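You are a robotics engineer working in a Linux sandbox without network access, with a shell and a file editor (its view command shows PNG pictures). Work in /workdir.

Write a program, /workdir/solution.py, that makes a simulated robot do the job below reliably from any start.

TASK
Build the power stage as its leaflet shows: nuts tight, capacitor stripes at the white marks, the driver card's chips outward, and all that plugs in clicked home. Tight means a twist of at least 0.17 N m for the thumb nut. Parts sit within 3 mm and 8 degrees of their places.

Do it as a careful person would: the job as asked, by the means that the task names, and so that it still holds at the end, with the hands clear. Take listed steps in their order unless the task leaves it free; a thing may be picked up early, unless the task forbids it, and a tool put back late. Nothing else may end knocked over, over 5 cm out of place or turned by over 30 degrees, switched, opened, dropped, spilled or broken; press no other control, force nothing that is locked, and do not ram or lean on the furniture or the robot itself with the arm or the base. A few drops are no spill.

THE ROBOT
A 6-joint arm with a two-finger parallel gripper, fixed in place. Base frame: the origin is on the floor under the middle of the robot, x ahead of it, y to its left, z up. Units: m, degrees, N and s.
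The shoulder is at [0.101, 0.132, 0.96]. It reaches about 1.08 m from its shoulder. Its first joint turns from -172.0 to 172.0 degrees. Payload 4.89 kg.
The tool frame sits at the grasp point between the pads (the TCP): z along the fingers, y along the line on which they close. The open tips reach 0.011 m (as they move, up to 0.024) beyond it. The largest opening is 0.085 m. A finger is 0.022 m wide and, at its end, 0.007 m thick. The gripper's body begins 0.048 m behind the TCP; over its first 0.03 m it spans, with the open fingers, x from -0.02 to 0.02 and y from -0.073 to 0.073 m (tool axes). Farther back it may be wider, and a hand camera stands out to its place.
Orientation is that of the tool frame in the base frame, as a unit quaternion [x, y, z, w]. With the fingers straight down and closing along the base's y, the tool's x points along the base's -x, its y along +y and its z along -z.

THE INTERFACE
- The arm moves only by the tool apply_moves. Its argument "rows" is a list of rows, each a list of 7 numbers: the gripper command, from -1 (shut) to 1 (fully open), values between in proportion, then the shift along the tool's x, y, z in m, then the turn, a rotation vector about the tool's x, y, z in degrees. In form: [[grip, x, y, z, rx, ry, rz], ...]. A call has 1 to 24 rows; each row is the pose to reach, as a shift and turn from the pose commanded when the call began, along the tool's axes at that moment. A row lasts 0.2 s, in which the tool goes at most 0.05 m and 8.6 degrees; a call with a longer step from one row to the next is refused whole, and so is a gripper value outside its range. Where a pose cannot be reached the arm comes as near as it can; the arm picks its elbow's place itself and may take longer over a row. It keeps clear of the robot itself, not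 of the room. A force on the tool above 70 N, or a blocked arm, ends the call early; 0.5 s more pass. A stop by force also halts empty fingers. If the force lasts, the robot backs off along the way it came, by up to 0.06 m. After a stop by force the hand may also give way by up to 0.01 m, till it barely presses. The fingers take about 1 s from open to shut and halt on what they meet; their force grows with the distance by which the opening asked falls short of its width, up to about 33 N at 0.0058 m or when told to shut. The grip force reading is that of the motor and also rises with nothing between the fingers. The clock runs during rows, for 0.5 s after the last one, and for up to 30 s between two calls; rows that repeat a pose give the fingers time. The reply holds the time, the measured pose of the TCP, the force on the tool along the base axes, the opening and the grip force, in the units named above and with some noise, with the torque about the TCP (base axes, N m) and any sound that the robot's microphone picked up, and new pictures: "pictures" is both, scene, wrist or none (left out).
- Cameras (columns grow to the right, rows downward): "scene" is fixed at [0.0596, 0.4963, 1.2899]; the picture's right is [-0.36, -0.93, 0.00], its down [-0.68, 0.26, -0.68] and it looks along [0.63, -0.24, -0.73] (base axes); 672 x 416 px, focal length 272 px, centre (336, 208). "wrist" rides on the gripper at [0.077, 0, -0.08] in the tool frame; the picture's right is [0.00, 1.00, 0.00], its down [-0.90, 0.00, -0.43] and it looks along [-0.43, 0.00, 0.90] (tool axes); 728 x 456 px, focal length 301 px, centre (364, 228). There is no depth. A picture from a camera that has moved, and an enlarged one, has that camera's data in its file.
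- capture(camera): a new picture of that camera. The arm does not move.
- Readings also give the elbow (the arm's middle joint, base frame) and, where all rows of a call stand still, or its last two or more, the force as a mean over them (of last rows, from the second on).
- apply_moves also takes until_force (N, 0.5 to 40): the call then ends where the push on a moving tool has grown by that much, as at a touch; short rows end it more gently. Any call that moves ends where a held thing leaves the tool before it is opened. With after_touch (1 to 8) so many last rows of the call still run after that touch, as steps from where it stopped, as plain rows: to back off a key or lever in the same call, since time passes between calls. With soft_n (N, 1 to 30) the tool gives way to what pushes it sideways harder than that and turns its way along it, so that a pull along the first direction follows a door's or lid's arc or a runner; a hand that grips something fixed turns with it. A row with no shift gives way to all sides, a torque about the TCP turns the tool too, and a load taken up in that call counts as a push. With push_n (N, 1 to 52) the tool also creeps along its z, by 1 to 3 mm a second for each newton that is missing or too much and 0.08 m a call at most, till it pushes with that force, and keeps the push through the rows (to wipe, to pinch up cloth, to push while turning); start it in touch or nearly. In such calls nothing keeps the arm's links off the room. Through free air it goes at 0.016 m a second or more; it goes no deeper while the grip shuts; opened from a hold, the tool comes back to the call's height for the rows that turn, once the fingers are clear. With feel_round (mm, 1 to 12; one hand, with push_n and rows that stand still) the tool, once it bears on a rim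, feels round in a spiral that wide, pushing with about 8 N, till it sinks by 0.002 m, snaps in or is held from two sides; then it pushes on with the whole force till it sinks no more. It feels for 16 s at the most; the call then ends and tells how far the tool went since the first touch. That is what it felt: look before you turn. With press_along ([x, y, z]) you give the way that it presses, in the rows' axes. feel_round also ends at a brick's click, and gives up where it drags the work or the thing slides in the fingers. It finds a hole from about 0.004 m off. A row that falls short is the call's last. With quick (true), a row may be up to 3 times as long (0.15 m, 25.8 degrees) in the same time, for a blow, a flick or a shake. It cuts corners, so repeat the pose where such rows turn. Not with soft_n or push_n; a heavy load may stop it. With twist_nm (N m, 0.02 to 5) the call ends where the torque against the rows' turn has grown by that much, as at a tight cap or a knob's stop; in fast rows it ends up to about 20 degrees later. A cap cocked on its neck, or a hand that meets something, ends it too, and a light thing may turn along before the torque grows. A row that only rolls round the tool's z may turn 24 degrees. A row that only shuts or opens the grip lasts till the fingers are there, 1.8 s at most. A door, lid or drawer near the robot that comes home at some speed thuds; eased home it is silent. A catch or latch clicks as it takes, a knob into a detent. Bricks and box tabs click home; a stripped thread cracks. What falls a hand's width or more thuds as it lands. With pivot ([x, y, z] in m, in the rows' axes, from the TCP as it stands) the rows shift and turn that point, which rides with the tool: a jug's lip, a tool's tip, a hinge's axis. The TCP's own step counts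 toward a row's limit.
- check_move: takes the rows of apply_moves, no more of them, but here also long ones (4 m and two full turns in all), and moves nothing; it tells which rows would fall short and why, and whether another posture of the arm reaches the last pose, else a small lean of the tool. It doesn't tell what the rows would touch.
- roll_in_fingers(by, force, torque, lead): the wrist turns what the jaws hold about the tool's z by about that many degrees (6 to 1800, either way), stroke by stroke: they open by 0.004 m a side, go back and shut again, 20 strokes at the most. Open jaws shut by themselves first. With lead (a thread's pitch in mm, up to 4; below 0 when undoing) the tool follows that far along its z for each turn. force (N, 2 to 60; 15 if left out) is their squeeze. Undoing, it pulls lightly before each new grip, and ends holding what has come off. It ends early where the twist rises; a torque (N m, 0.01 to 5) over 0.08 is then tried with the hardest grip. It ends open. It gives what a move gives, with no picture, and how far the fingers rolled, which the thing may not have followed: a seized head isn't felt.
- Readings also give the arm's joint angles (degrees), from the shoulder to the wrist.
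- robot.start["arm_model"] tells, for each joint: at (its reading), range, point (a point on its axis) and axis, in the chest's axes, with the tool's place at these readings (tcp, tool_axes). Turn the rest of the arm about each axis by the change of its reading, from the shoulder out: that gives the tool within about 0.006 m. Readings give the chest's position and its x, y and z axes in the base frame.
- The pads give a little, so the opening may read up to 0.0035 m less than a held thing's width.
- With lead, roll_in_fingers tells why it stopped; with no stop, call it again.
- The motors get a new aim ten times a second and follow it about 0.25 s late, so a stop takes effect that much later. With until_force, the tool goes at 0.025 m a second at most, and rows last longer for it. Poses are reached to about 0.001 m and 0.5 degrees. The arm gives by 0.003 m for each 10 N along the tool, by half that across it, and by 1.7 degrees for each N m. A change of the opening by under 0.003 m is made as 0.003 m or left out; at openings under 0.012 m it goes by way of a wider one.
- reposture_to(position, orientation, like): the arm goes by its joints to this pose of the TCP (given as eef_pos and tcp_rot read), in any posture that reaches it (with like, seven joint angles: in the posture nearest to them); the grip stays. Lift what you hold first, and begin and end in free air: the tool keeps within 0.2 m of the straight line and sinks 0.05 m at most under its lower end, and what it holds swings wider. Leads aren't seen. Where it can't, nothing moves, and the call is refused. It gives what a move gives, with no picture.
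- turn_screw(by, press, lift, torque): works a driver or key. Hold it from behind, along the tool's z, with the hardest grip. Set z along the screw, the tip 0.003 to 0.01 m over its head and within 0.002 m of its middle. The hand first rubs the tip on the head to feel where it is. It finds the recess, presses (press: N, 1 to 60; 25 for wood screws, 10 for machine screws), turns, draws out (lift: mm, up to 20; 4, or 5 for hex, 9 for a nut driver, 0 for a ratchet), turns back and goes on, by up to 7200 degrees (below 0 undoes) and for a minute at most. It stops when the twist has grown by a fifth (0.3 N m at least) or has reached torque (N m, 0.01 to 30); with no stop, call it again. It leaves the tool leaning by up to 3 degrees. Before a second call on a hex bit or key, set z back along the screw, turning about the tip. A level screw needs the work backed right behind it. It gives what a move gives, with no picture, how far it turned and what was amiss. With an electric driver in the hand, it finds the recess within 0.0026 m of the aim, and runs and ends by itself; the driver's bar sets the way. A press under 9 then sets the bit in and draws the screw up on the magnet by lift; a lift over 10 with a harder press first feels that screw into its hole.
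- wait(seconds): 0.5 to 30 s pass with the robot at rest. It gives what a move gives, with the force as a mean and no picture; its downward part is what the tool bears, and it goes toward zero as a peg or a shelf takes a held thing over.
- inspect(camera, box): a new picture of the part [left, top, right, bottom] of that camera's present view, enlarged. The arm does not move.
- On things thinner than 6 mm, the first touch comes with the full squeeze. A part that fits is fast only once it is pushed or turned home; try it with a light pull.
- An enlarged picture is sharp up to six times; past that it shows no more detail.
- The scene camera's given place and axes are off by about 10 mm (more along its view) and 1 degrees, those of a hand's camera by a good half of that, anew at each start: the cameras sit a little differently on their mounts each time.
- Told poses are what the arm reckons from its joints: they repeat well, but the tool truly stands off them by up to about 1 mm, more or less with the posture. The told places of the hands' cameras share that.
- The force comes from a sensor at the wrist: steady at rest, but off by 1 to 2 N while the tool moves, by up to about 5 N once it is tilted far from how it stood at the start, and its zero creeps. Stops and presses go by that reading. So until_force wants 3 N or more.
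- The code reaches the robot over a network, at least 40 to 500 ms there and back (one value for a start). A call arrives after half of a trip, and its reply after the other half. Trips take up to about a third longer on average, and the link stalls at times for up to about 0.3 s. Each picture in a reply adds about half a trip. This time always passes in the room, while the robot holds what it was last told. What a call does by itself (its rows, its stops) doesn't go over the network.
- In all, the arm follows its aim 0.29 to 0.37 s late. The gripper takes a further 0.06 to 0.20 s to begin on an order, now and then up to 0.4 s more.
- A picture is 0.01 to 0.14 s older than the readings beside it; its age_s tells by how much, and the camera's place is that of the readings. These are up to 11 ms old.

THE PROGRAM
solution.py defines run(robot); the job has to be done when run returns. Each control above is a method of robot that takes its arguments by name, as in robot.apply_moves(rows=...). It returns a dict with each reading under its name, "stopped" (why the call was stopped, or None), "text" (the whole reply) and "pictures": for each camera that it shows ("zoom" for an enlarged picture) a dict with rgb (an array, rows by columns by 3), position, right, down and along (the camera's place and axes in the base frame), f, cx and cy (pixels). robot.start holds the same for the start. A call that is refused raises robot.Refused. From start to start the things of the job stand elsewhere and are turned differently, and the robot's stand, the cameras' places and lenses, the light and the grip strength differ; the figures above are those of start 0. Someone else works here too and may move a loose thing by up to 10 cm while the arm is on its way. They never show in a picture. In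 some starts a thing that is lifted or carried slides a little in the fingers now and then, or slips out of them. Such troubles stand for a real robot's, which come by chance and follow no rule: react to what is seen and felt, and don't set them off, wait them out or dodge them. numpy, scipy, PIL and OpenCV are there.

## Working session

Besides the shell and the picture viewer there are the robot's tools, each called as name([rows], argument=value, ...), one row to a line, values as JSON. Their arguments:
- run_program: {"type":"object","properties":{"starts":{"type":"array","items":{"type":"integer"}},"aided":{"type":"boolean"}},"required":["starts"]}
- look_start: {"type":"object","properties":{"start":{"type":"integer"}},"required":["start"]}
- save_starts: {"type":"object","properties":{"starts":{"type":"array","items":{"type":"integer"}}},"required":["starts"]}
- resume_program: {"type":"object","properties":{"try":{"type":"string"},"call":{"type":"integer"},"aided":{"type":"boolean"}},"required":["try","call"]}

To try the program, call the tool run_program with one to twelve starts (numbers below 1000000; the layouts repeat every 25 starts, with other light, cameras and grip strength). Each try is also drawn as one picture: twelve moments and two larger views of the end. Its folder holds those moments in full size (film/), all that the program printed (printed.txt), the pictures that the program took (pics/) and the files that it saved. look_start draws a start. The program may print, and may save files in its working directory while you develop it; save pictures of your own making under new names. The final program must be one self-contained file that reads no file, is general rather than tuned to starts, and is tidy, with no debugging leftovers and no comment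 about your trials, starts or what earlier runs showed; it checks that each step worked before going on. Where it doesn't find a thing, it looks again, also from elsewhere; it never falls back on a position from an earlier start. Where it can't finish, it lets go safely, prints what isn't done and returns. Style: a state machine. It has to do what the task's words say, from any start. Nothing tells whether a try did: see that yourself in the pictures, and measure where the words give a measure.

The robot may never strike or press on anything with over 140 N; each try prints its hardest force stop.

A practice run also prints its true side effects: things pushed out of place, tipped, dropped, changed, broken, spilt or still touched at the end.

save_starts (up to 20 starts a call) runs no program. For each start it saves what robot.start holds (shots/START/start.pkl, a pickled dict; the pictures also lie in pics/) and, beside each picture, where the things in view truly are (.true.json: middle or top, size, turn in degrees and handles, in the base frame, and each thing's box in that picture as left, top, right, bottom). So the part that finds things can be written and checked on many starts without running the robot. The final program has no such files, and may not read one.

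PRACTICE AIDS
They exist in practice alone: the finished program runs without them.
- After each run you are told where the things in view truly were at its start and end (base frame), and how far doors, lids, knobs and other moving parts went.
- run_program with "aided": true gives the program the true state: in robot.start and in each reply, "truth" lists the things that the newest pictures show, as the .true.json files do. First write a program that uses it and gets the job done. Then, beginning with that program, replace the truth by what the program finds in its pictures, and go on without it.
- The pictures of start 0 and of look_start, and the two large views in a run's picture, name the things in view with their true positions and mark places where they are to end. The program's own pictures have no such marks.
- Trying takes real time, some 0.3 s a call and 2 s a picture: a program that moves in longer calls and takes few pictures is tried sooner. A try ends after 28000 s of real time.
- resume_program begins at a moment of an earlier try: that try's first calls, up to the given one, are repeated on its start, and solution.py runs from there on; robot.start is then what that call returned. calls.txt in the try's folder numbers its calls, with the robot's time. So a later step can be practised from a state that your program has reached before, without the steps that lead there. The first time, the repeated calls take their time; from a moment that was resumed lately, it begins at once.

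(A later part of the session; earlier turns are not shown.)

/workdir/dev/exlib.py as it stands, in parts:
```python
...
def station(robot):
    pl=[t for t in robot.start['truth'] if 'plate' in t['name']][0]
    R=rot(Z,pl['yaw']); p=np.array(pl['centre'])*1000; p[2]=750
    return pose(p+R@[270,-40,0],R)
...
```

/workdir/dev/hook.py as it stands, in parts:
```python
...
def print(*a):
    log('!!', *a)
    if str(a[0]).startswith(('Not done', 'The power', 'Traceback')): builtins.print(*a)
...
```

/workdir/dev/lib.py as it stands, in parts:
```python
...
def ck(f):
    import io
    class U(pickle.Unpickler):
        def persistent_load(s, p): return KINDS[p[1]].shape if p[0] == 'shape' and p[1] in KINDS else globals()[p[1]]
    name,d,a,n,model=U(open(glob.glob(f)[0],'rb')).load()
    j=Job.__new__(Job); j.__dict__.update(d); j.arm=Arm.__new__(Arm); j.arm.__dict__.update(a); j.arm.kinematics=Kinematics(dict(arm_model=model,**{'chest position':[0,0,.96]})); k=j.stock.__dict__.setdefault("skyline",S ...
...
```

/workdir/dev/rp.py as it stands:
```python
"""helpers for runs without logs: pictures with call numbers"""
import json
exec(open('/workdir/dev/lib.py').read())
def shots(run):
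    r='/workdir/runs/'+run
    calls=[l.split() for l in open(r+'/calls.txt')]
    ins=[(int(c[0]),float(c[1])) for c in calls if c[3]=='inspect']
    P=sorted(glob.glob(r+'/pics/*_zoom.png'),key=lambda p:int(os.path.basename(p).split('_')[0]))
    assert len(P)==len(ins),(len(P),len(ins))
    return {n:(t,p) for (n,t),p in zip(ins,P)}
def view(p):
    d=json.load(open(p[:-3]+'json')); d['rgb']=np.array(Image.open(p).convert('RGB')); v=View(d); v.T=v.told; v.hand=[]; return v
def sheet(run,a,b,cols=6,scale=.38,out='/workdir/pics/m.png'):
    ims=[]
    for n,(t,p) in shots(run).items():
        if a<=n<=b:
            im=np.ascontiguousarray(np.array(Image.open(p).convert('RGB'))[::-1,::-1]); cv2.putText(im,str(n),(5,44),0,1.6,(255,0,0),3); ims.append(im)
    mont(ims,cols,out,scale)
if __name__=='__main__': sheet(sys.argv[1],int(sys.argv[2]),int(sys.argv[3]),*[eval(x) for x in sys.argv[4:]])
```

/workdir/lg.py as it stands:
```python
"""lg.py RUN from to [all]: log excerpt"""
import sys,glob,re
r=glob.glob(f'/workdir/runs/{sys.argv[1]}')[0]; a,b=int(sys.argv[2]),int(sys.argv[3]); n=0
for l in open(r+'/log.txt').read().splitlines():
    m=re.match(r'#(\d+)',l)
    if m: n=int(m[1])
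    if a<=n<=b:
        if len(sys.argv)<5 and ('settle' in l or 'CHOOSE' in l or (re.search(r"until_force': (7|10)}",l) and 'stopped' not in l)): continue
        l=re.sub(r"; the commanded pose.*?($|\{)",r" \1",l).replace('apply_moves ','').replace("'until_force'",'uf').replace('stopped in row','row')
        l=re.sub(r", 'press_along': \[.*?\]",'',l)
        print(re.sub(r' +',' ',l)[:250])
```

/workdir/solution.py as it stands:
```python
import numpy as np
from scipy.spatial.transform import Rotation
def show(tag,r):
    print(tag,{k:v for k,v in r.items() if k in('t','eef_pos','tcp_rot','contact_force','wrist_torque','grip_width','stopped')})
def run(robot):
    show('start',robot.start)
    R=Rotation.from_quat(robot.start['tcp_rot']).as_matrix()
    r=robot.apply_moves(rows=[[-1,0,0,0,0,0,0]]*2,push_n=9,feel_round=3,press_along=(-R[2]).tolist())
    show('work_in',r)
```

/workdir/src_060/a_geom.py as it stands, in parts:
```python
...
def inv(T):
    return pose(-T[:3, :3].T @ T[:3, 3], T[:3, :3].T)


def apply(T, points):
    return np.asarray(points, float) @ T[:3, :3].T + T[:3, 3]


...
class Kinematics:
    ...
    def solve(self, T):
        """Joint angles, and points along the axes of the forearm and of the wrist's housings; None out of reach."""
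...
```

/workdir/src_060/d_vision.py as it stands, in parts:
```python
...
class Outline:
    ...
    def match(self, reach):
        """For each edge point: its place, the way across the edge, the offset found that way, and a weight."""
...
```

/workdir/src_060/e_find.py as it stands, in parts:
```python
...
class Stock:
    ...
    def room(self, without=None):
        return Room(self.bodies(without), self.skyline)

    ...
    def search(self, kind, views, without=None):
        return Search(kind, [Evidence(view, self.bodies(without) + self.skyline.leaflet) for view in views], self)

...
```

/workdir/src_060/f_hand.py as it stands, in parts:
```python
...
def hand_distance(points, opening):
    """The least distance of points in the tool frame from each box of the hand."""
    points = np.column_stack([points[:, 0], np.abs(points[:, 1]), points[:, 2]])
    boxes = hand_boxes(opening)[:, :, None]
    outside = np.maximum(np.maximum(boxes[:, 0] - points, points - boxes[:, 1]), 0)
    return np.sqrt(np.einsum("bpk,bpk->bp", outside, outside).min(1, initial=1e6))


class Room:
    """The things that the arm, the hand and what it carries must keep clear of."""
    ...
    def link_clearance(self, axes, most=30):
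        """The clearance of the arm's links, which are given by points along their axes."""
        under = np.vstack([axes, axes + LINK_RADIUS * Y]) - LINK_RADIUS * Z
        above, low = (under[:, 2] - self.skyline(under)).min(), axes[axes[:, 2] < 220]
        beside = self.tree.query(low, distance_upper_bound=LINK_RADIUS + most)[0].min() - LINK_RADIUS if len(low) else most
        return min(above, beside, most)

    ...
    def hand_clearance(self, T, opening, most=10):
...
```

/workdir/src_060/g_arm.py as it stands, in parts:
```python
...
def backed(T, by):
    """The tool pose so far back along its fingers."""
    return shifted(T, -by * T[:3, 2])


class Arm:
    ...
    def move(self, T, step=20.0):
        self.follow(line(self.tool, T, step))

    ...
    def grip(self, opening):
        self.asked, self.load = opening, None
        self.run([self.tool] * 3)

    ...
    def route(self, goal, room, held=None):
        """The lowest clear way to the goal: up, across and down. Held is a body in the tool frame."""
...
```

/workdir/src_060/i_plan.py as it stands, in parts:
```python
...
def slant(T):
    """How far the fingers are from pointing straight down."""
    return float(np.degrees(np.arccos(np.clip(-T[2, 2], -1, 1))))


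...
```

```bash
cd /workdir && python3 - <<'E'
exec(open('/workdir/dev/rp.py').read().split("if __name__")[0])
S=shots('061_start2012'); ns=list(S)
print([n for n in ns if n>600][:60])
sheet('061_start2012',630,720,5,.42)
E
```

```text
[603, 609, 611, 613, 623, 625, 627, 629, 631, 633, 635, 637, 639, 641, 643, 650, 656, 658, 660, 667, 669, 677, 679, 681, 683, 685, 687, 689, 691, 693, 695, 697, 699, 706, 708, 714, 716, 718, 725, 727, 735, 737, 739, 741, 743, 745, 747, 749, 751, 753, 755, 757, 767, 769, 771, 773, 775, 777, 779, 781]
```

View /workdir/pics/m.png

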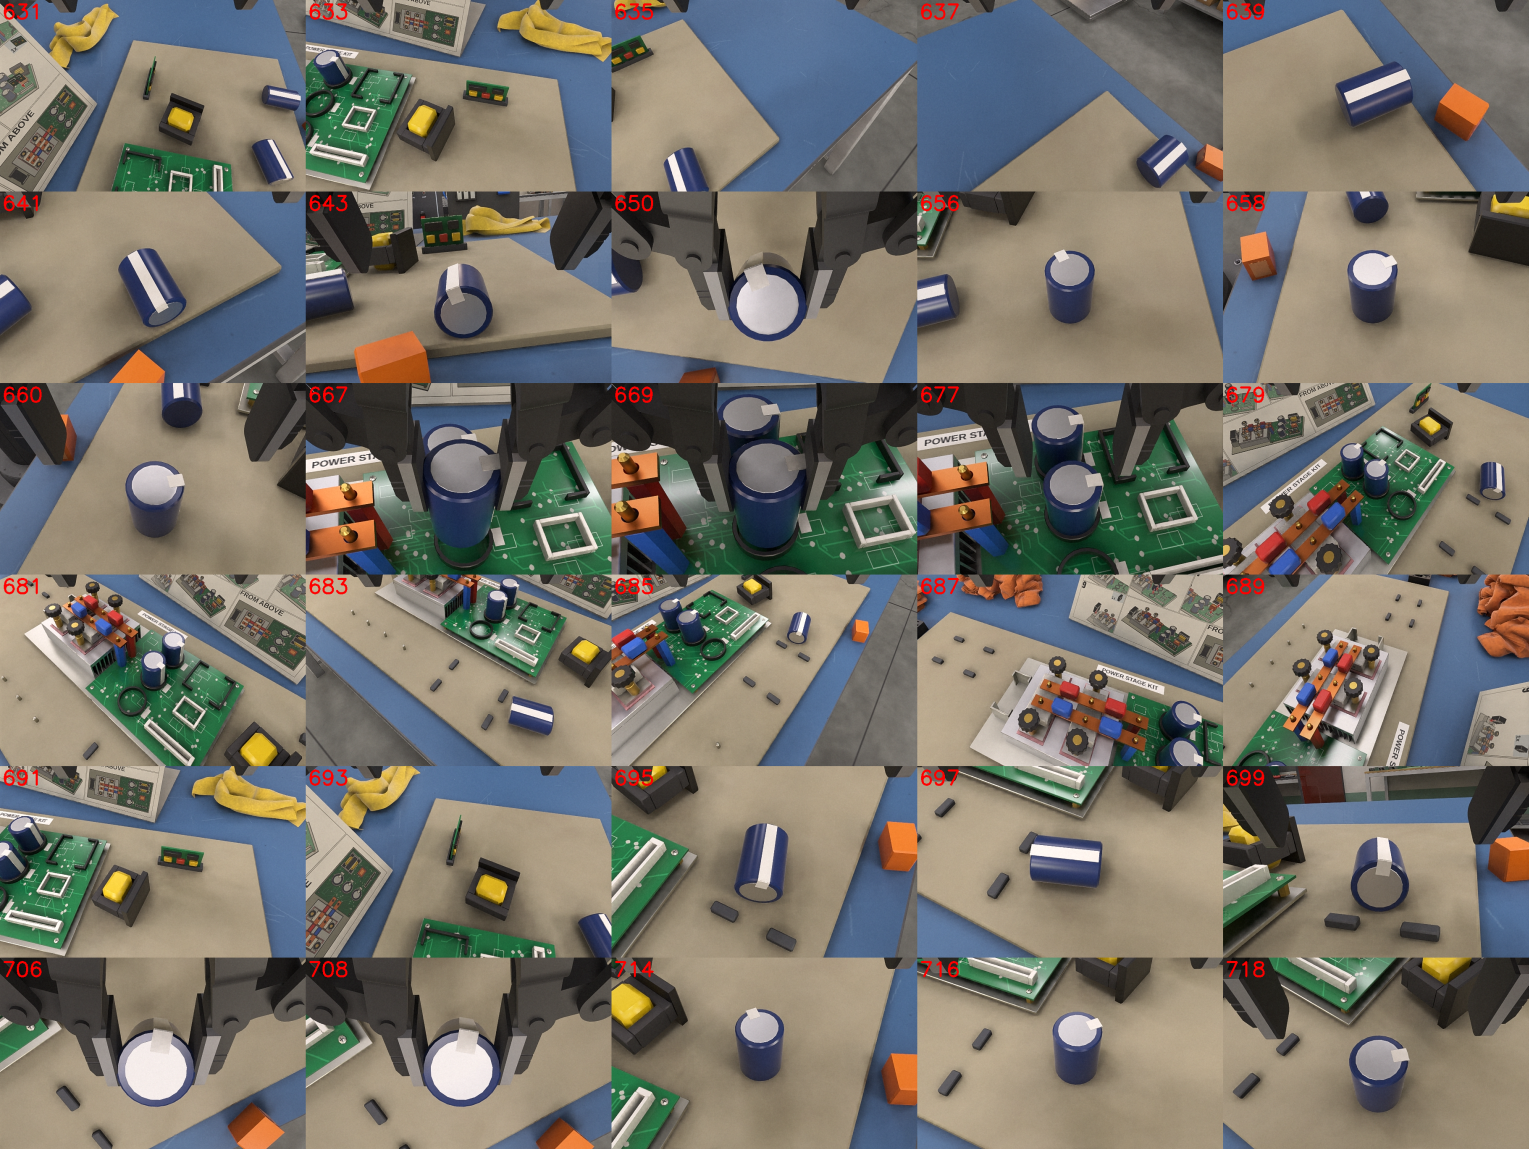

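```bash
cd /workdir && python3 dev/rp.py 061_start2012 735 785 5 0.42; sed -n 753,770p runs/061_start2012/calls.txt | awk '{printf "%s %s %s | ", $1,$2,$4} END{print ""}'; python3 lg.py 062_start2012 600 700 | grep -v "offset\|sight" | cut -c1-230 | grep -A22 "LOCATE relay" | head -60
```

```text
753 2108.1 inspect | 754 2111.5 apply_moves | 755 2111.5 inspect | 756 2116.8 apply_moves | 757 2116.9 inspect | 758 2119.2 apply_moves | 759 2121.4 apply_moves | 760 2122.5 apply_moves | 761 2124.2 apply_moves | 762 2126.1 apply_moves | 763 2128.9 apply_moves | 764 2130.2 apply_moves | 765 2132.7 apply_moves | 766 2135.4 apply_moves | 767 2135.4 inspect | 768 2138.8 apply_moves | 769 2138.8 inspect | 770 2141.2 apply_moves | 
#637 t1852 LOCATE relay
 relay [ 273.42 -225.41 4.69] tilt 90.9 e1.00 c2.93 -> w22 o36 31>60 cost 101 goal [ 270. -120. 0.]
#641 t1858 GRASP relay
 seen relay #643 ok d[-0.11 0.15 -0.02] r0.1 e1.00 c1.79 a1.09
 w22.0 held [0. 0. 0.] r[0. 0. 0.] at [ 273.31 -225.26 4.67]
#647 t1871 LIFT relay
#648 t1873 SET_DOWN relay
 #652 {uf: 6} p[ 293.1 -112.41 34.88] F[ 0. -1.84 0.4 ] w22.0 
 #653 {uf: 4} p[ 292.11 -112.41 29.68] F[ 0. -1.41 1.7 ] w22.0 row 6: F was asked 
 let go at [ 269.37 -119.98 0.76] r[ -0.18 -0.16 -160.19]
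#655 t1887 LOCATE relay
 relay [ 268.97 -119.82 15.88] tilt 0.1 e0.99 c2.96 -> w28 o42 0>0 cost 0 goal [143. -10. 18.]
#659 t1894 GRASP relay
 seen relay #661 ok d[-0.26 -0.35 0. ] r0.0 e1.00 c2.84 a1.17
 w28.0 held [ 0. -0. -0.] r[0. 0. 0.] at [ 268.71 -120.18 15.89]
#665 t1909 LIFT relay
#666 t1911 ALIGN relay
#674 t1925 INSERT relay
 #675 {uf: 6} p[143.39 -10.92 62.88] F[-0.28 -1.27 0.3 ] w27.9 row 4: F was asked 
 #676 {'push_n': 9, 'feel_round': 3} p[143.25 -11.62 60.88] F[-0.42 -0.14 1.3 ] w27.9 row 2: it sank and bears again, or is held from two sides {'the tool went since the first touch': [-0.0007, -0.0007, -0.0003]}
 #678 {uf: 6} p[143.32 -10.99 60.78] F[ 0.35 -0.21 1.1 ] w27.9 row 4: F was asked 
 height 6.2
#678 t1934 PRESS relay
 #679 {uf: 28} p[143.39 -10.78 55.38] F[ 0. -0.14 3. ] w27.9 row 15: F was asked {'heard': 'snap'}
 let go at [142.85 -9.39 18.79] r[ 0.26 -0.05 -179.97]
#681 t1941 CHECK relay
 seen relay #682 ok d[-0.03 0.68 0.41] r0.1 e0.98 c2.69 a1.05
#682 t1941 LOCATE transformer
 transformer [236.54 -1.36 21.71] tilt 94.0 e0.94 c2.82 -> w55.4 o69 24>70 cost 54 goal [270. -15. 0.]
#686 t1947 GRASP transformer
 seen transformer #688 ok d[ 0.86 -0.97 0.06] r0.1 e1.00 c2.64 a1.38
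 w55.0 held [ 0. -0. -0.] r[0. 0. 0.] at [237.4 -2.34 21.77]
#692 t1960 LIFT transformer
```

View /workdir/pics/m.png

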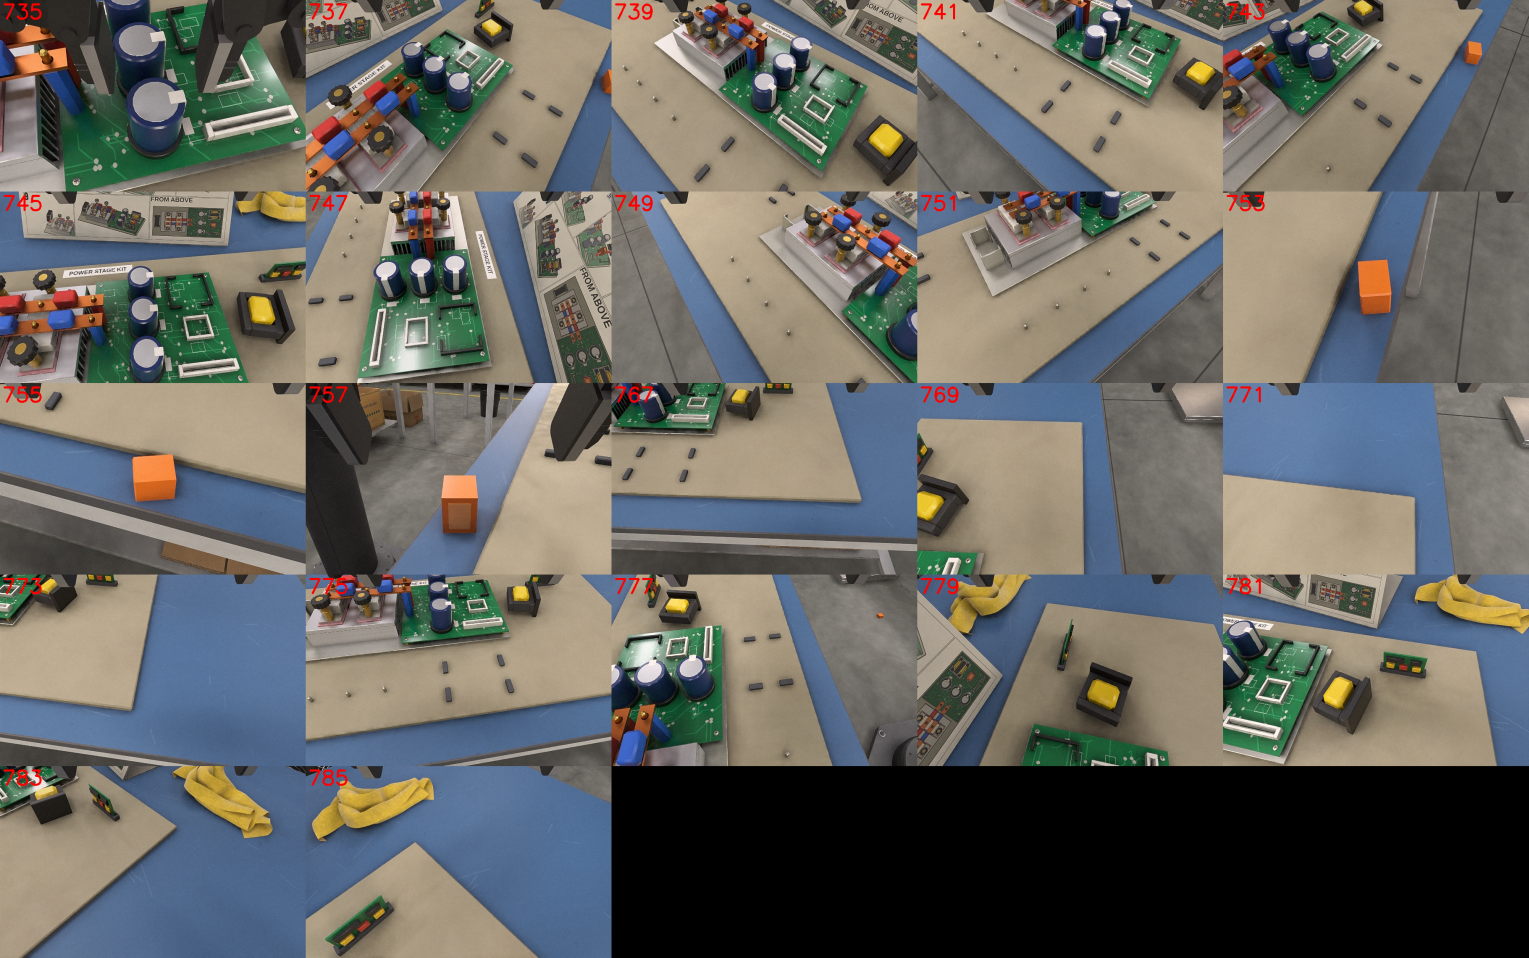

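```bash
cd /workdir && cat > /tmp/b.py <<'E'
exec(open('/workdir/dev/rp.py').read().split("if __name__")[0])
j=ck('/workdir/runs/062_start2116/ck0214.pkl'); arm=j.arm
S=shots('061_start2116')
def tool(n):
    v=view(S[n][1]); return v.told@inv(arm.camera)
def at(T,w=.0852):
    arm.reply=dict(eef_pos=T[:3,3]/1000,tcp_rot=Rotation.from_matrix(T[:3,:3]).as_quat(),grip_width=w)
A,B=tool(214),inv(arm.station)@tool(216)
print('goal',B[:3,3],slant(B),B[:3,:3]); G=backed(j.part.T@j.move.grip.T,45); print('rerun goal',G[:3,3],slant(G),G[:3,:3])
print('nut',j.part.centre)
at(A); room=j.stock.room(); nutroom=Room([j.part],j.stock.skyline); nutroom.points=apply(j.part.T,j.part.shape.cloud)
for T in arm.route(B,room):
    q,links=arm.kinematics.solve(arm.station@T)
    print(T[:3,3].round(),round(slant(T)),'hand',round(room.hand_clearance(T,OPEN,60),1),'nut',round(hand_distance(apply(inv(T),nutroom.points),OPEN).min(),1),'links',round(room.link_clearance(apply(inv(arm.station),links),80),1),q.round())
E
python3 /tmp/b.py; grep -n "class Kinematics" -A62 src/a_geom.py
```

```text
goal [ -41.208 -256.749   51.239] 42.85184666017586 [[-0.12  -0.993  0.002]
 [-0.728  0.089  0.68 ]
 [-0.675  0.08  -0.733]]
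rerun goal [ -48.985 -255.266   52.52 ] 42.47113620972604 [[-0.034 -0.991  0.132]
 [-0.741  0.114  0.662]
 [-0.671 -0.075 -0.738]]
nut [ -38.746 -196.596    6.47 ]
[ -21. -232.  138.] 17 hand 60 nut 116.9 links 80 [ 11.  13. 122. 144.  75. -61.]
[ -25. -236.  123.] 21 hand 60 nut 103.3 links 80 [ 10.  13. 127. 154.  74. -55.]
[ -28. -240.  109.] 26 hand 60 nut 91.0 links 80 [  9.  15. 131. 164.  72. -49.]
[ -31. -244.   95.] 30 hand 60 nut 80.1 links 80 [  8.  18. 135. 176.  70. -42.]
[ -35. -248.   80.] 34 hand 60 nut 70.8 links 80 [  8.  22. 139. 188.  68. -36.]
[ -38. -253.   66.] 39 hand 58.5 nut 63.4 links 80 [  7.  27. 142. 201.  66. -30.]
[ -41. -257.   51.] 43 hand 41.7 nut 56.5 links 80 [  6.  34. 144. 214.  65. -24.]
[ -41. -257.   51.] 43 hand 41.7 nut 56.5 links 80 [  6.  34. 144. 214.  65. -24.]
82:class Kinematics:
83-    """Closed-form kinematics of the six-joint arm in its elbow-up, wrist-down posture (base frame)."""
84-
85-    def __init__(self, start):
86-        model = start["arm_model"]
87-        points = np.array(model["point"]) * 1000
88-        side = np.array(model["axis"][1])
89-        flat = lambda v: np.linalg.norm(v - (v @ side) * side)
90-        self.origin = points[0] + np.array(start["chest position"]) * 1000
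91-        self.upper, self.fore = flat(points[3] - points[1]), flat(points[4] - points[3])
92-        self.offset = (points[6] - points[0]) @ side
93-        self.link = np.linalg.norm(points[6] - points[5] - ((points[6] - points[5]) @ model["axis"][6]) * np.array(model["axis"][6]))
94-        self.hand = (np.array(model["tcp"]) * 1000 - points[5]) @ model["axis"][6]
95-        self.limits = np.delete(np.array(model["range"]), 2, axis=0)
96-        self.along_links = np.vstack([np.linspace(a + 20 / length * (a - b), b + 20 / length * (b - a), 9)
97-                                      for a, b, length in zip(np.eye(4), np.eye(4)[1:], (self.fore, self.offset, self.link))])
98-
99-    def orientation(self, q):
100-        return rot(Z, q[0]) @ rot(Y, q[1] + q[2] - q[3]) @ rot(X, 90 - q[4]) @ rot(Y, 180) @ rot(Z, q[5])
101-
102-    def forward(self, q):
103-        R, plane = self.orientation(q), rot(Z, q[0])
104-        lean = [rot(Y, a) for a in (q[1], q[1] + q[2], q[1] + q[2] - q[3])]
105-        wrist = self.upper * lean[0][:, 2] + self.fore * lean[1][:, 2] + self.link * lean[2][:, 0] + self.offset * Y
106-        return pose(self.origin + plane @ wrist + self.hand * R[:, 2], R)
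107-
108-    def solve(self, T):
109-        """Joint angles, and points along the axes of the forearm and of the wrist's housings; None out of reach."""
110-        tool = T[:3, 2]
111-        wrist = T[:3, 3] - self.hand * tool - self.origin
112-        radius = np.hypot(wrist[0], wrist[1])
113-        if radius < self.offset + 100:
114-            return None
115-        pan = np.arctan2(wrist[1], wrist[0]) - np.arcsin(self.offset / radius)
116-        out, side = np.array([np.cos(pan), np.sin(pan), 0]), np.array([-np.sin(pan), np.cos(pan), 0])
117-        link = unit((tool @ out) * Z - tool[2] * out)
118-        bend = wrist - self.link * link
119-        r, h = bend @ out, bend[2]
120-        cosine = (r * r + h * h - self.upper ** 2 - self.fore ** 2) / (2 * self.upper * self.fore)
121-        if abs(cosine) >= 1:
122-            return None
123-        elbow = np.arccos(cosine)
124-        lift = np.arctan2(r, h) - np.arctan2(self.fore * np.sin(elbow), self.upper + self.fore * cosine)
125-        pitch = np.arctan2(-link[2], link @ out)
126-        across = np.array([link[1] * tool[2] - link[2] * tool[1], link[2] * tool[0] - link[0] * tool[2],
127-                           link[0] * tool[1] - link[1] * tool[0]])
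128-        roll = np.arctan2(T[:3, 0] @ across, -(T[:3, 0] @ link))
129-        q = np.degrees([pan, lift, elbow, lift + elbow - pitch, np.arccos(np.clip(tool @ side, -1, 1)), roll])
130-        knee = self.upper * (np.sin(lift) * out + np.cos(lift) * Z)
131-        return q, self.origin + self.along_links @ [knee, bend - self.offset * side, bend, wrist]
```

```bash
cd /workdir && cat >> /tmp/b.py <<'E'
P=[(arm.station@T).tolist() for T in arm.route(B,room)]
open('/workdir/solution.py','w').write(f'''import numpy as np
from scipy.spatial.transform import Rotation
P={P!r}
def run(robot):
    r=robot.start
    for T in P[:-1]:
        T=np.array(T); R=Rotation.from_quat(r['tcp_rot']).as_matrix()
        p=R.T@(T[:3,3]/1000-r['eef_pos']); v=Rotation.from_matrix(R.T@T[:3,:3]).as_rotvec(degrees=True)
        r=robot.apply_moves(rows=[[1,*p.tolist(),*v.tolist()]],pictures='both')
        print(r['t'],r['eef_pos'],r['contact_force'],[ (t.get('centre') or t.get('middle')) for t in r['truth'] if 'nut' in t['name'] and (t.get('centre') or t.get('middle'))[2]<0.8])
''')
E
python3 /tmp/b.py >/dev/null; head -c 300 solution.py
```

```text
import numpy as np
from scipy.spatial.transform import Rotation
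P=[[[-0.2760455798764807, -0.9546061248634298, 0.1119195434402877, 526.3229249222137], [-0.9135783571209819, 0.29677753630685816, 0.2780246020476579, 287.0350437289596], [-0.298619194344209, -0.025499810133734886, -0.9540316223544993, 8
```

resume_program(try="061_start2116", call=214, aided=true)

```text
start 2116: the program ran to its end; ended at 999 s after 7 calls; force stops 0; side effects: ps nut3 on the floor; picture: runs/064_start2116/film.png
truly, at the start (base frame, m): pink insulator plate middle [0.542, 0.655, 0.759], turned -45.0 degrees; white switching module middle [0.462, 0.549, 0.769], turned -31.0 degrees; pink insulator plate middle [0.489, 0.709, 0.759], turned -45.0 degrees; white switching module middle [0.368, 0.55, 0.769], turned -58.0 degrees; small square fan middle [0.31, 0.597, 0.78], turned 158.0 degrees; thumb nut middle [0.435, 0.462, 0.76], turned -28.0 degrees; thumb nut middle [0.548, 0.442, 0.76], turned 33.0 degrees; thumb nut middle [0.549, 0.38, 0.77], turned -45.0 degrees; thumb nut middle [0.54, 0.325, 0.757], turned -93.0 degrees; red bus bar middle [0.645, 0.297, 0.76], turned -48.0 degrees; blue bus bar middle [0.666, 0.235, 0.766], turned -45.0 degrees; striped capacitor middle [0.786, 0.189, 0.768], turned 72.0 degrees; striped capacitor middle [0.934, 0.153, 0.768], turned -162.0 degrees; striped capacitor middle [0.865, 0.008, 0.767], turned 42.0 degrees; main transformer middle [0.861, 0.217, 0.778], turned -33.0 degrees; orange start relay middle [0.874, 0.069, 0.761], turned -112.0 degrees
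truly, at the end (base frame, m): pink insulator plate middle [0.631, 0.51, 0.797], turned -45.0 degrees; white switching module middle [0.674, 0.468, 0.817], turned 135.0 degrees; pink insulator plate middle [0.673, 0.468, 0.797], turned -45.0 degrees; white switching module middle [0.631, 0.511, 0.817], turned -45.0 degrees; thumb nut middle [0.659, 0.539, 0.823], turned -153.0 degrees; thumb nut middle [0.645, 0.44, 0.823], turned -83.0 degrees; thumb nut middle [0.702, 0.496, 0.823], turned -163.0 degrees; thumb nut middle [0.657, 0.537, 0.021], turned -61.0 degrees; red bus bar middle [0.645, 0.297, 0.76], turned -48.0 degrees; blue bus bar middle [0.666, 0.235, 0.766], turned -45.0 degrees; striped capacitor middle [0.786, 0.189, 0.768], turned 72.0 degrees; striped capacitor middle [0.934, 0.153, 0.768], turned -162.0 degrees; striped capacitor middle [0.865, 0.008, 0.767], turned 42.0 degrees; main transformer middle [0.861, 0.217, 0.778], turned -33.0 degrees; orange start relay middle [0.874, 0.069, 0.761], turned -112.0 degrees; green driver card middle [0.967, 0.26, 0.776], turned -45.0 degrees
990.7 [0.5261, 0.2868, 0.8874] [-0.8, 0.2, 0.4] [[0.539, 0.325, 0.756]]
992.0 [0.5221, 0.2863, 0.8741] [-1.6, -0.1, 0.2] [[0.539, 0.325, 0.756]]
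993.2 [0.5149, 0.2861, 0.8585] [-1.2, 0.1, 0.1] [[0.539, 0.325, 0.756]]
994.5 [0.5104, 0.2848, 0.844] [-1.3, 0.1, 0.5] [[0.539, 0.325, 0.756]]
995.7 [0.5055, 0.2846, 0.8304] [-1.4, 0.1, 0.4] [[0.539, 0.325, 0.756]]
997.2 [0.4998, 0.2843, 0.8155] [-1.4, -0.2, 0.4] [[0.453, 0.315, 0.741]]
998.4 [0.4943, 0.2835, 0.8011] [-1.6, 0.0, 0.2] [[0.667, 0.549, 0.025]]
```

```bash
cd /workdir && python3 - <<'E'
import glob,re,numpy as np,collections
rows=[]
for f in sorted(glob.glob('runs/0[3-6]*_start*/log.txt')):
    L=open(f).read().splitlines(); kind=None; sl=None
    for i,l in enumerate(L):
        m=re.match(r'#\d+ t\d+ \w+ (.*)',l)
        if m: kind=m[1]
        m=re.search(r' (\d+)>(\d+) cost',l)
        if m: sl=int(m[2])
        if 'feel_round' in l:
            P=lambda s:np.array(re.search(r' p\[(.*?)\]',s)[1].split(),float)
            try: d=P(l)-P(L[i-1])
            except Exception: continue
            nxt=' '.join(L[i+1:i+5]); ok='does not go in' not in nxt
            rows.append((kind,sl,np.hypot(*d[:2]),d[2],ok,f.split('/')[1],l.split()[0],re.search(r'w[\d.]+ (.{0,45})',l)[1]))
print(len(rows),len(glob.glob('runs/0[3-6]*_start*/log.txt')))
for k in sorted({r[0] for r in rows}):
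    for steep in (0,1):
        R=[r for r in rows if r[0]==k and (r[1] is not None and r[1]>25)==steep]
        if R: print(k,'steep' if steep else 'upright',len(R),'ok',sum(r[4] for r in R),'lateral',np.round(sorted(r[2] for r in R),1)[-12:])
for r in rows:
    if r[0]=='nut' or r[2]>3.5: print(r[0],r[1],round(r[2],1),round(r[3],1),*r[4:])
E
grep -n "SEATS\|\.place\|CHASSIS\|BENCH" src/*.py | cut -c1-175
```

```text
42 70
card upright 8 ok 8 lateral [0.1 0.3 0.4 0.5 0.6 0.8 1.9 2.2]
card steep 1 ok 1 lateral [0.6]
fan upright 2 ok 1 lateral [1.3 1.7]
nut upright 2 ok 2 lateral [1.5 1.5]
nut steep 11 ok 11 lateral [0.5 0.6 0.7 0.9 1.  1.  1.2 1.3 1.6 1.7 2. ]
plate upright 2 ok 2 lateral [1.6 2.6]
relay upright 14 ok 14 lateral [0.7 0.7 0.7 0.8 0.9 0.9 0.9 1.  1.1 1.1 1.1 1.3]
transformer upright 2 ok 2 lateral [2.1 2.3]
nut 40 1.3 -8.3 True 044_start57 #333 stopped in row 2: it sank and bears again, or
nut 50 0.7 -8.8 True 049_start58 #197 stopped in row 2: it sank and bears again, or
nut 50 1.0 -8.7 True 054_start63 #197 stopped in row 2: it sank and bears again, or
nut 0 1.5 -8.1 True 054_start64 #253 stopped in row 2: it sank and bears again, or
nut 50 0.6 -8.5 True 054_start64 #291 stopped in row 2: it sank and bears again, or
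nut 50 2.0 -8.3 True 054_start68 #272 stopped in row 2: it sank and bears again, or
nut 50 0.5 -8.6 True 059_start120 #309 stopped in row 2: it sank and bears again, or
nut 60 1.7 -8.7 True 059_start121 #288 stopped in row 2: it sank and bears again, or
nut 60 1.6 -8.5 True 059_start122 #232 stopped in row 2: it sank and bears again, or
nut 50 0.9 -8.4 True 059_start124 #212 stopped in row 2: it sank and bears again, or
nut 0 1.5 -9.0 True 059_start133 #128 stopped in row 2: it sank and bears again, or
nut 60 1.0 -8.7 True 059_start145 #355 stopped in row 2: it sank and bears again, or
nut 60 1.2 -8.7 True 059_start515 #355 stopped in row 2: it sank and bears again, or
src/c_models.py:130:CHASSIS, BENCH = Body(chassis_shape(), np.eye(4)), Body(bench_shape(), np.eye(4))
src/c_models.py:173:SEATS = [*(Seat("plate", (x, 0, SINK_TOP), 19, 0.5, False) for x in (-45, -105)),
src/e_find.py:164:        self.perch, self.skyline = perch_level([CHASSIS, *stock.mounted]), stock.skyline
src/e_find.py:165:        self.seats = [seat for seat in SEATS
src/e_find.py:166:                      if seat.kind == kind and not any(np.allclose(part.T[:3, 3], seat.place) for part in stock.mounted)]
src/e_find.py:180:        parts = [Part(self.kind, pose(seat.place + lift * Z)) for seat in self.seats for lift in (seat.rest, seat.lead)]
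src/e_find.py:309:        return [body for body in (BENCH, CHASSIS, *self.mounted, *self.loose) if body is not without]
src/e_find.py:316:        return sum(seat.kind == kind for seat in SEATS) - sum(part.kind == kind for part in known)
src/f_hand.py:57:        edges = CHASSIS.shape.edges[0][:, :3]
src/h_eyes.py:41:            body = Body(CHASSIS.shape, T @ pose(shift))
src/i_plan.py:52:    gaps = [gap(part.T, pose(seat.place) @ S) for S in equivalents(seat.kind)]
src/i_plan.py:59:    return any(KINDS[seat.kind].shape.distance(points - seat.place - lift * Z).min() < 14 for lift in (12, 30))
src/i_plan.py:226:            poses = [pose(self.seat.place + (self.hover(grip, -S[2, :3]) if self.part.kind == "plate" else 0) * Z) @ S
src/j_job.py:6:    FIND_BENCH = auto()
src/j_job.py:26:STEPS_PER_SEAT, TROUBLES_PER_SEAT, STEPS_BEFORE_SEATS = 100, 10, 12
src/j_job.py:36:        self.seats, self.rng = [replace(seat) for seat in SEATS], np.random.default_rng(0)
src/j_job.py:43:    def run(self, state=State.FIND_BENCH):
src/j_job.py:48:        counter, limit = (self.seat, STEPS_PER_SEAT) if self.seat else (self, STEPS_BEFORE_SEATS)
src/j_job.py:57:            return None if state is State.FINISH else State.RECOVER if self.seat else State.FIND_BENCH
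src/j_job.py:70:        others = [other for other in self.stock.bodies(body) if other is not BENCH and other.distance(target[None])[0] > 0]
src/j_job.py:251:        depth, pads = view.render([CHASSIS, *self.stock.mounted])[0], arm.tool @ pose((tip_reach(arm.opening) - 6) * Z)
src/j_job.py:283:        chassis = Body(CHASSIS.shape, np.eye(4))
src/j_job.py:287:        return apply(chassis.T, self.seat.place) - self.seat.place
src/j_job.py:379:        arm, place = self.arm, np.array(self.seat.place)
src/j_job.py:402:        part = Part(seat.kind, pose(seat.place))
src/j_job.py:444:        views = self.two_views(CHASSIS, 330, 1.7, 150)
```

```bash
cd /workdir && sed -n 1,200p src/d_vision.py | sed -n 60,190p; sed -n 125,179p src/c_models.py; sed -n 92,100p src/e_find.py
```

```text
        nearness, colour = np.full((rows, columns), 1e-5, np.float32), np.full((rows, columns), COLOUR_INDEX["other"])
        for body in [*bodies, *self.hand]:
            T = inv(self.T) @ body.T
            for solid in body.shape.solids:
                points, window = apply(T, solid.points), np.s_[:, :]
                if points[:, 2].min() > 1:
                    pixels = (self.principal + self.f * points[:, :2] / points[:, 2:]) / 2
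                    (left, top), (right, bottom) = np.clip([pixels.min(0), pixels.max(0) + 2], 0, (columns, rows)).astype(int)
                    window = np.s_[top:bottom, left:right]
                planes = solid.planes @ inv(T)
                front = planes[:, 3] > 0
                if not nearness[window].size or not front.any():
                    continue
                a, b, c = (-planes[:, :3] / (planes[:, 3:] + 1e-9)).T.astype(np.float32)[:, :, None, None]
                cuts = a * u[window[1]] + (b * v[window[0], None] + c)
                entry = cuts[front].min(0)
                hit = (entry > cuts[~front].max(0)) & (entry > nearness[window])
                nearness[window][hit], colour[window][hit] = entry[hit], COLOUR_INDEX[solid.colour]
        return 1 / nearness, colour


def lookup(image, pixels):
    """Values of a half-size image at pixels of the whole picture."""
    column = np.clip((pixels[..., 0] + 0.5) * 0.5, 0, image.shape[1] - 1).astype(np.int32)
    row = np.clip((pixels[..., 1] + 0.5) * 0.5, 0, image.shape[0] - 1).astype(np.int32)
    return image[row, column]


# ---------------------------------------------------------------- fitting by edges

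class Outline:
    """The edges of a body that a view should show, to be matched with those of its picture."""

    def __init__(self, view, body, depth=None):
        self.view, self.body = view, body
        rows, owner = body.shape.edges
        toward = apply(inv(body.T), view.eye) - rows[:, :3]
        first, second = (toward * rows[:, 6:9]).sum(1) > 0, (toward * rows[:, 9:]).sum(1) > 0
        crease = ((rows[:, 6:9] * rows[:, 9:]).sum(1) < 0.5) | (owner < 0)
        rows = rows[(first != second) | (first & second & crease)]
        lifted = apply(body.T, rows[:, :3] + 0.03 * (rows[:, 6:9] + rows[:, 9:]))
        pixels, far = view.project(lifted)
        seen = view.shows(pixels, 4)
        if depth is not None:
            seen &= lookup(depth, pixels) > far - 4
        seen[seen] = ~body.hides(lifted[seen], view.eye)
        self.rows = rows[seen]

    def match(self, reach):
        """For each edge point: its place, the way across the edge, the offset found that way, and a weight."""
        view, T = self.view, self.body.T
        points = apply(T, self.rows[:, :3])
        if not len(points):
            return points, points, np.zeros(0), np.zeros(0)
        pixels, depth = view.project(points)
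        along = unit(view.project(points + 0.1 * self.rows[:, 3:6] @ T[:3, :3].T)[0] - pixels)
        across, scale = along[:, ::-1] * (1, -1), depth / view.f
        span = min(int(2.2 * reach / np.median(scale)), 60) + 3
        steps, profile = np.arange(-span, span + 1), 0
        for side in (-1.5, 0, 1.5):
            at = (pixels[:, None] + steps[:, None] * across[:, None] + side * along[:, None]).astype(np.float32)
            profile += cv2.remap(view.features, at, None, cv2.INTER_LINEAR, borderMode=cv2.BORDER_REPLICATE) / 3
        slope = np.linalg.norm(profile[:, 2:] - profile[:, :-2], axis=2)
        before, here, after = slope[:, :-2], slope[:, 1:-1], slope[:, 2:]
        merit = (here >= after) * (here > before) * np.sqrt(here) * np.exp(-0.5 * (steps[2:-2] * scale[:, None] / reach) ** 2)
        best = np.arange(len(points)), merit.argmax(1)
        bend = np.minimum(before[best] - 2 * here[best] + after[best], -1e-6)
        offset = steps[2:-2][best[1]] + np.clip(0.5 * (before[best] - after[best]) / bend, -0.5, 0.5)
        weight = np.clip((here[best] - 0.03) / 0.12, 0, 1) * (merit[best] > 0)
        way = np.column_stack([across, -((pixels - view.principal) * across).sum(1) / view.f]) @ view.T[:3, :3].T
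        return points, way, offset * scale, weight


def jacobian(points, way, centre):
    """How far points move along their ways with a twist about the centre."""
    return np.hstack([way, np.radians(np.cross(points - centre, way))])


def robust_step(A, offset, weight, reach, stiffness, slack):
    """The step that best takes up the offsets, against springs that are stretched by slack already."""
    x = np.zeros(A.shape[1])
    for _ in range(4):
        w = weight / (1 + ((offset - A @ x) / (0.5 * reach)) ** 2)
        x = np.linalg.solve(A.T @ (A * w[:, None]) + stiffness, A.T @ (w * offset) - stiffness @ slack)
    return x


def springs(shift, turn, along=np.eye(3), about=np.eye(3), lever=np.zeros(3)):
    """The stiffness that holds a fit to its prior, from the spreads expected along and about axes at a lever from its middle."""
    M = np.block([[along.T, along.T @ np.radians(np.cross(np.eye(3), lever)).T], [np.zeros((3, 3)), about.T]])
    return M.T @ np.diag(1 / np.square([*shift, *turn])) @ M


def fit_edges(body, views, depths=None, reaches=(2, 2, 1.5, 1, 1, 0.6, 0.6, 0.4), prior=None):
    """Moves the body onto its edges in the views; returns the share of the edges that were met.

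    A prior is the expected pose with the stiffness that holds the body to it.
    """
    for k, reach in enumerate(reaches):
        if k % 3 == 0:
            outlines = [Outline(view, body, depth) for view, depth in zip(views, depths or [None] * len(views))]
        points, way, offset, weight = map(np.concatenate, zip(*(outline.match(reach) for outline in outlines)))
        if len(points) < 12:
            return 0.0
        centre, stiffness, slack = body.centre, np.diag([0.3] * 3 + [0.03] * 3), np.zeros(6)
        if prior:
            expected, stiffness = prior
            slack = np.r_[centre - apply(expected, body.shape.middle), rotvec(body.T[:3, :3] @ expected[:3, :3].T)]
        step = robust_step(jacobian(points, way, centre), offset, weight, reach, stiffness, slack)
        body.T = pose(centre) @ twist(step) @ pose(-centre) @ body.T
    return float(np.mean(weight * (np.abs(offset) < max(0.45, reaches[-1]))))


def calibrate(views, station, mount):
    """The station's pose and the correction of the camera's mount, from views that each stand fitted to the chassis."""
    marks = np.array([(x, y, 30) for x in (-150, 180) for y in (-70, 70)])

    def unpack(x):
        return station @ twist(np.r_[x[:3], 0, 0, x[3]]), mount @ twist(x[4:])

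    def misfit(x):
        place, correction = unpack(x)
        errors = [(apply(inv(view.told @ correction) @ place, marks) - apply(inv(view.T), marks)) * (1, 1, 0.4) for view in views]
        return np.r_[np.ravel(errors), 0.02 * x[4:], place[2, 3] - BOARD_HEIGHT]

    result = optimize.least_squares(misfit, np.zeros(10), loss="soft_l1", f_scale=0.4)
    return *unpack(result.x), float(np.sqrt(np.mean(result.fun ** 2)))
    "blue bar": Kind(bar_shape("blue"), (["blue"], 18), turns((X, QUARTERS))),
    "fan": Kind(fan_shape(), (["black"], 40), turns((Y, (0, 90)))),
    "relay": Kind(relay_shape(), (["orange"], 28), turns((Z, (0, 90)), (X, (0, 90)), (Y, (0, 90)))),
    "nut": Kind(nut_shape(), (["black", "brass"], 22), turns((X, HALVES))),
}
CHASSIS, BENCH = Body(chassis_shape(), np.eye(4)), Body(bench_shape(), np.eye(4))
LEAFLET = Shape([Solid([(s * LEAFLET_HALF, y + z / LEAFLET_SLOPE, z) for s in (-1, 1) for y in (2, 5) for z in (0, 270)], "white")])

# The turns about its middle after which a part does its duty just as well.
SAME = {kind: turns((Z, HALVES)) for kind in KINDS} | {
    "plate": turns((Z, HALVES), (Y, HALVES)), "fan": turns((Z, HALVES), (X, QUARTERS)),
    "nut": turns((Z, range(0, 360, 15))), "capacitor": turns(), "card": turns()}


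@lru_cache
def equivalents(kind):
    middle = KINDS[kind].shape.middle
    return [pose(middle, R) @ pose(-middle) for R in SAME[kind]]


class Part(Body):
    """A part of the kit, with the measures of its last fit."""

    def __init__(self, kind, T):
        super().__init__(KINDS[kind].shape, T)
        self.kind = kind
        self.edges = self.colour = self.area = self.score = 0.0
        self.sunk = False

    @property
    def plain(self):
        """Whether the pictures leave no doubt that it is there."""
        shown = min(self.area / self.shape.least_area, 3)
        coloured = self.colour > 0.5 / max(shown, 1) - 2 * max(self.edges - 0.65, 0)
        return shown > 0.4 and self.edges > 0.52 - 0.04 * shown and coloured and not self.sunk


@dataclass(eq=False)
class Seat:
    kind: str
    place: tuple
    lead: float         # how far above its place the part meets what guides it
    rest: float = 1.5   # how far above its place a light push leaves it
    clicks: bool = True
    part: Part = None
    steps: int = 0


SEATS = [*(Seat("plate", (x, 0, SINK_TOP), 19, 0.5, False) for x in (-45, -105)),
         *(Seat("module", (x, 0, SINK_TOP + 2), 18, 0, False) for x in (-45, -105)),
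         *(Seat("nut", (x, y, SINK_TOP + 7), 13, 5, False) for x, y in STUDS),
         Seat("red bar", (-45, 12, 75.2), 12), Seat("blue bar", (-45, -12, 75.2), 12),
         *(Seat("capacitor", (x, y, PCB_TOP), 8) for x, y in RINGS),
         Seat("relay", (143, -10, PCB_TOP), 8.3), Seat("transformer", (143, 46, PCB_TOP), 7),
         Seat("card", (143, -58, PCB_TOP), 10.3), Seat("fan", (-165, 0, BASE_TOP), 32, 0, False)]

class Skyline:
    """The height to stay above: the ground, the leaflet, and the strips beside and behind the board where cloths lie.

    Without the pose of its foot, the leaflet is taken to be as near and as wide as it can be.
    """

    def __init__(self, foot=None):
        self.back, self.half = (pose(-145 * Y), 300) if foot is None else (inv(foot), LEAFLET_HALF + 10)
```

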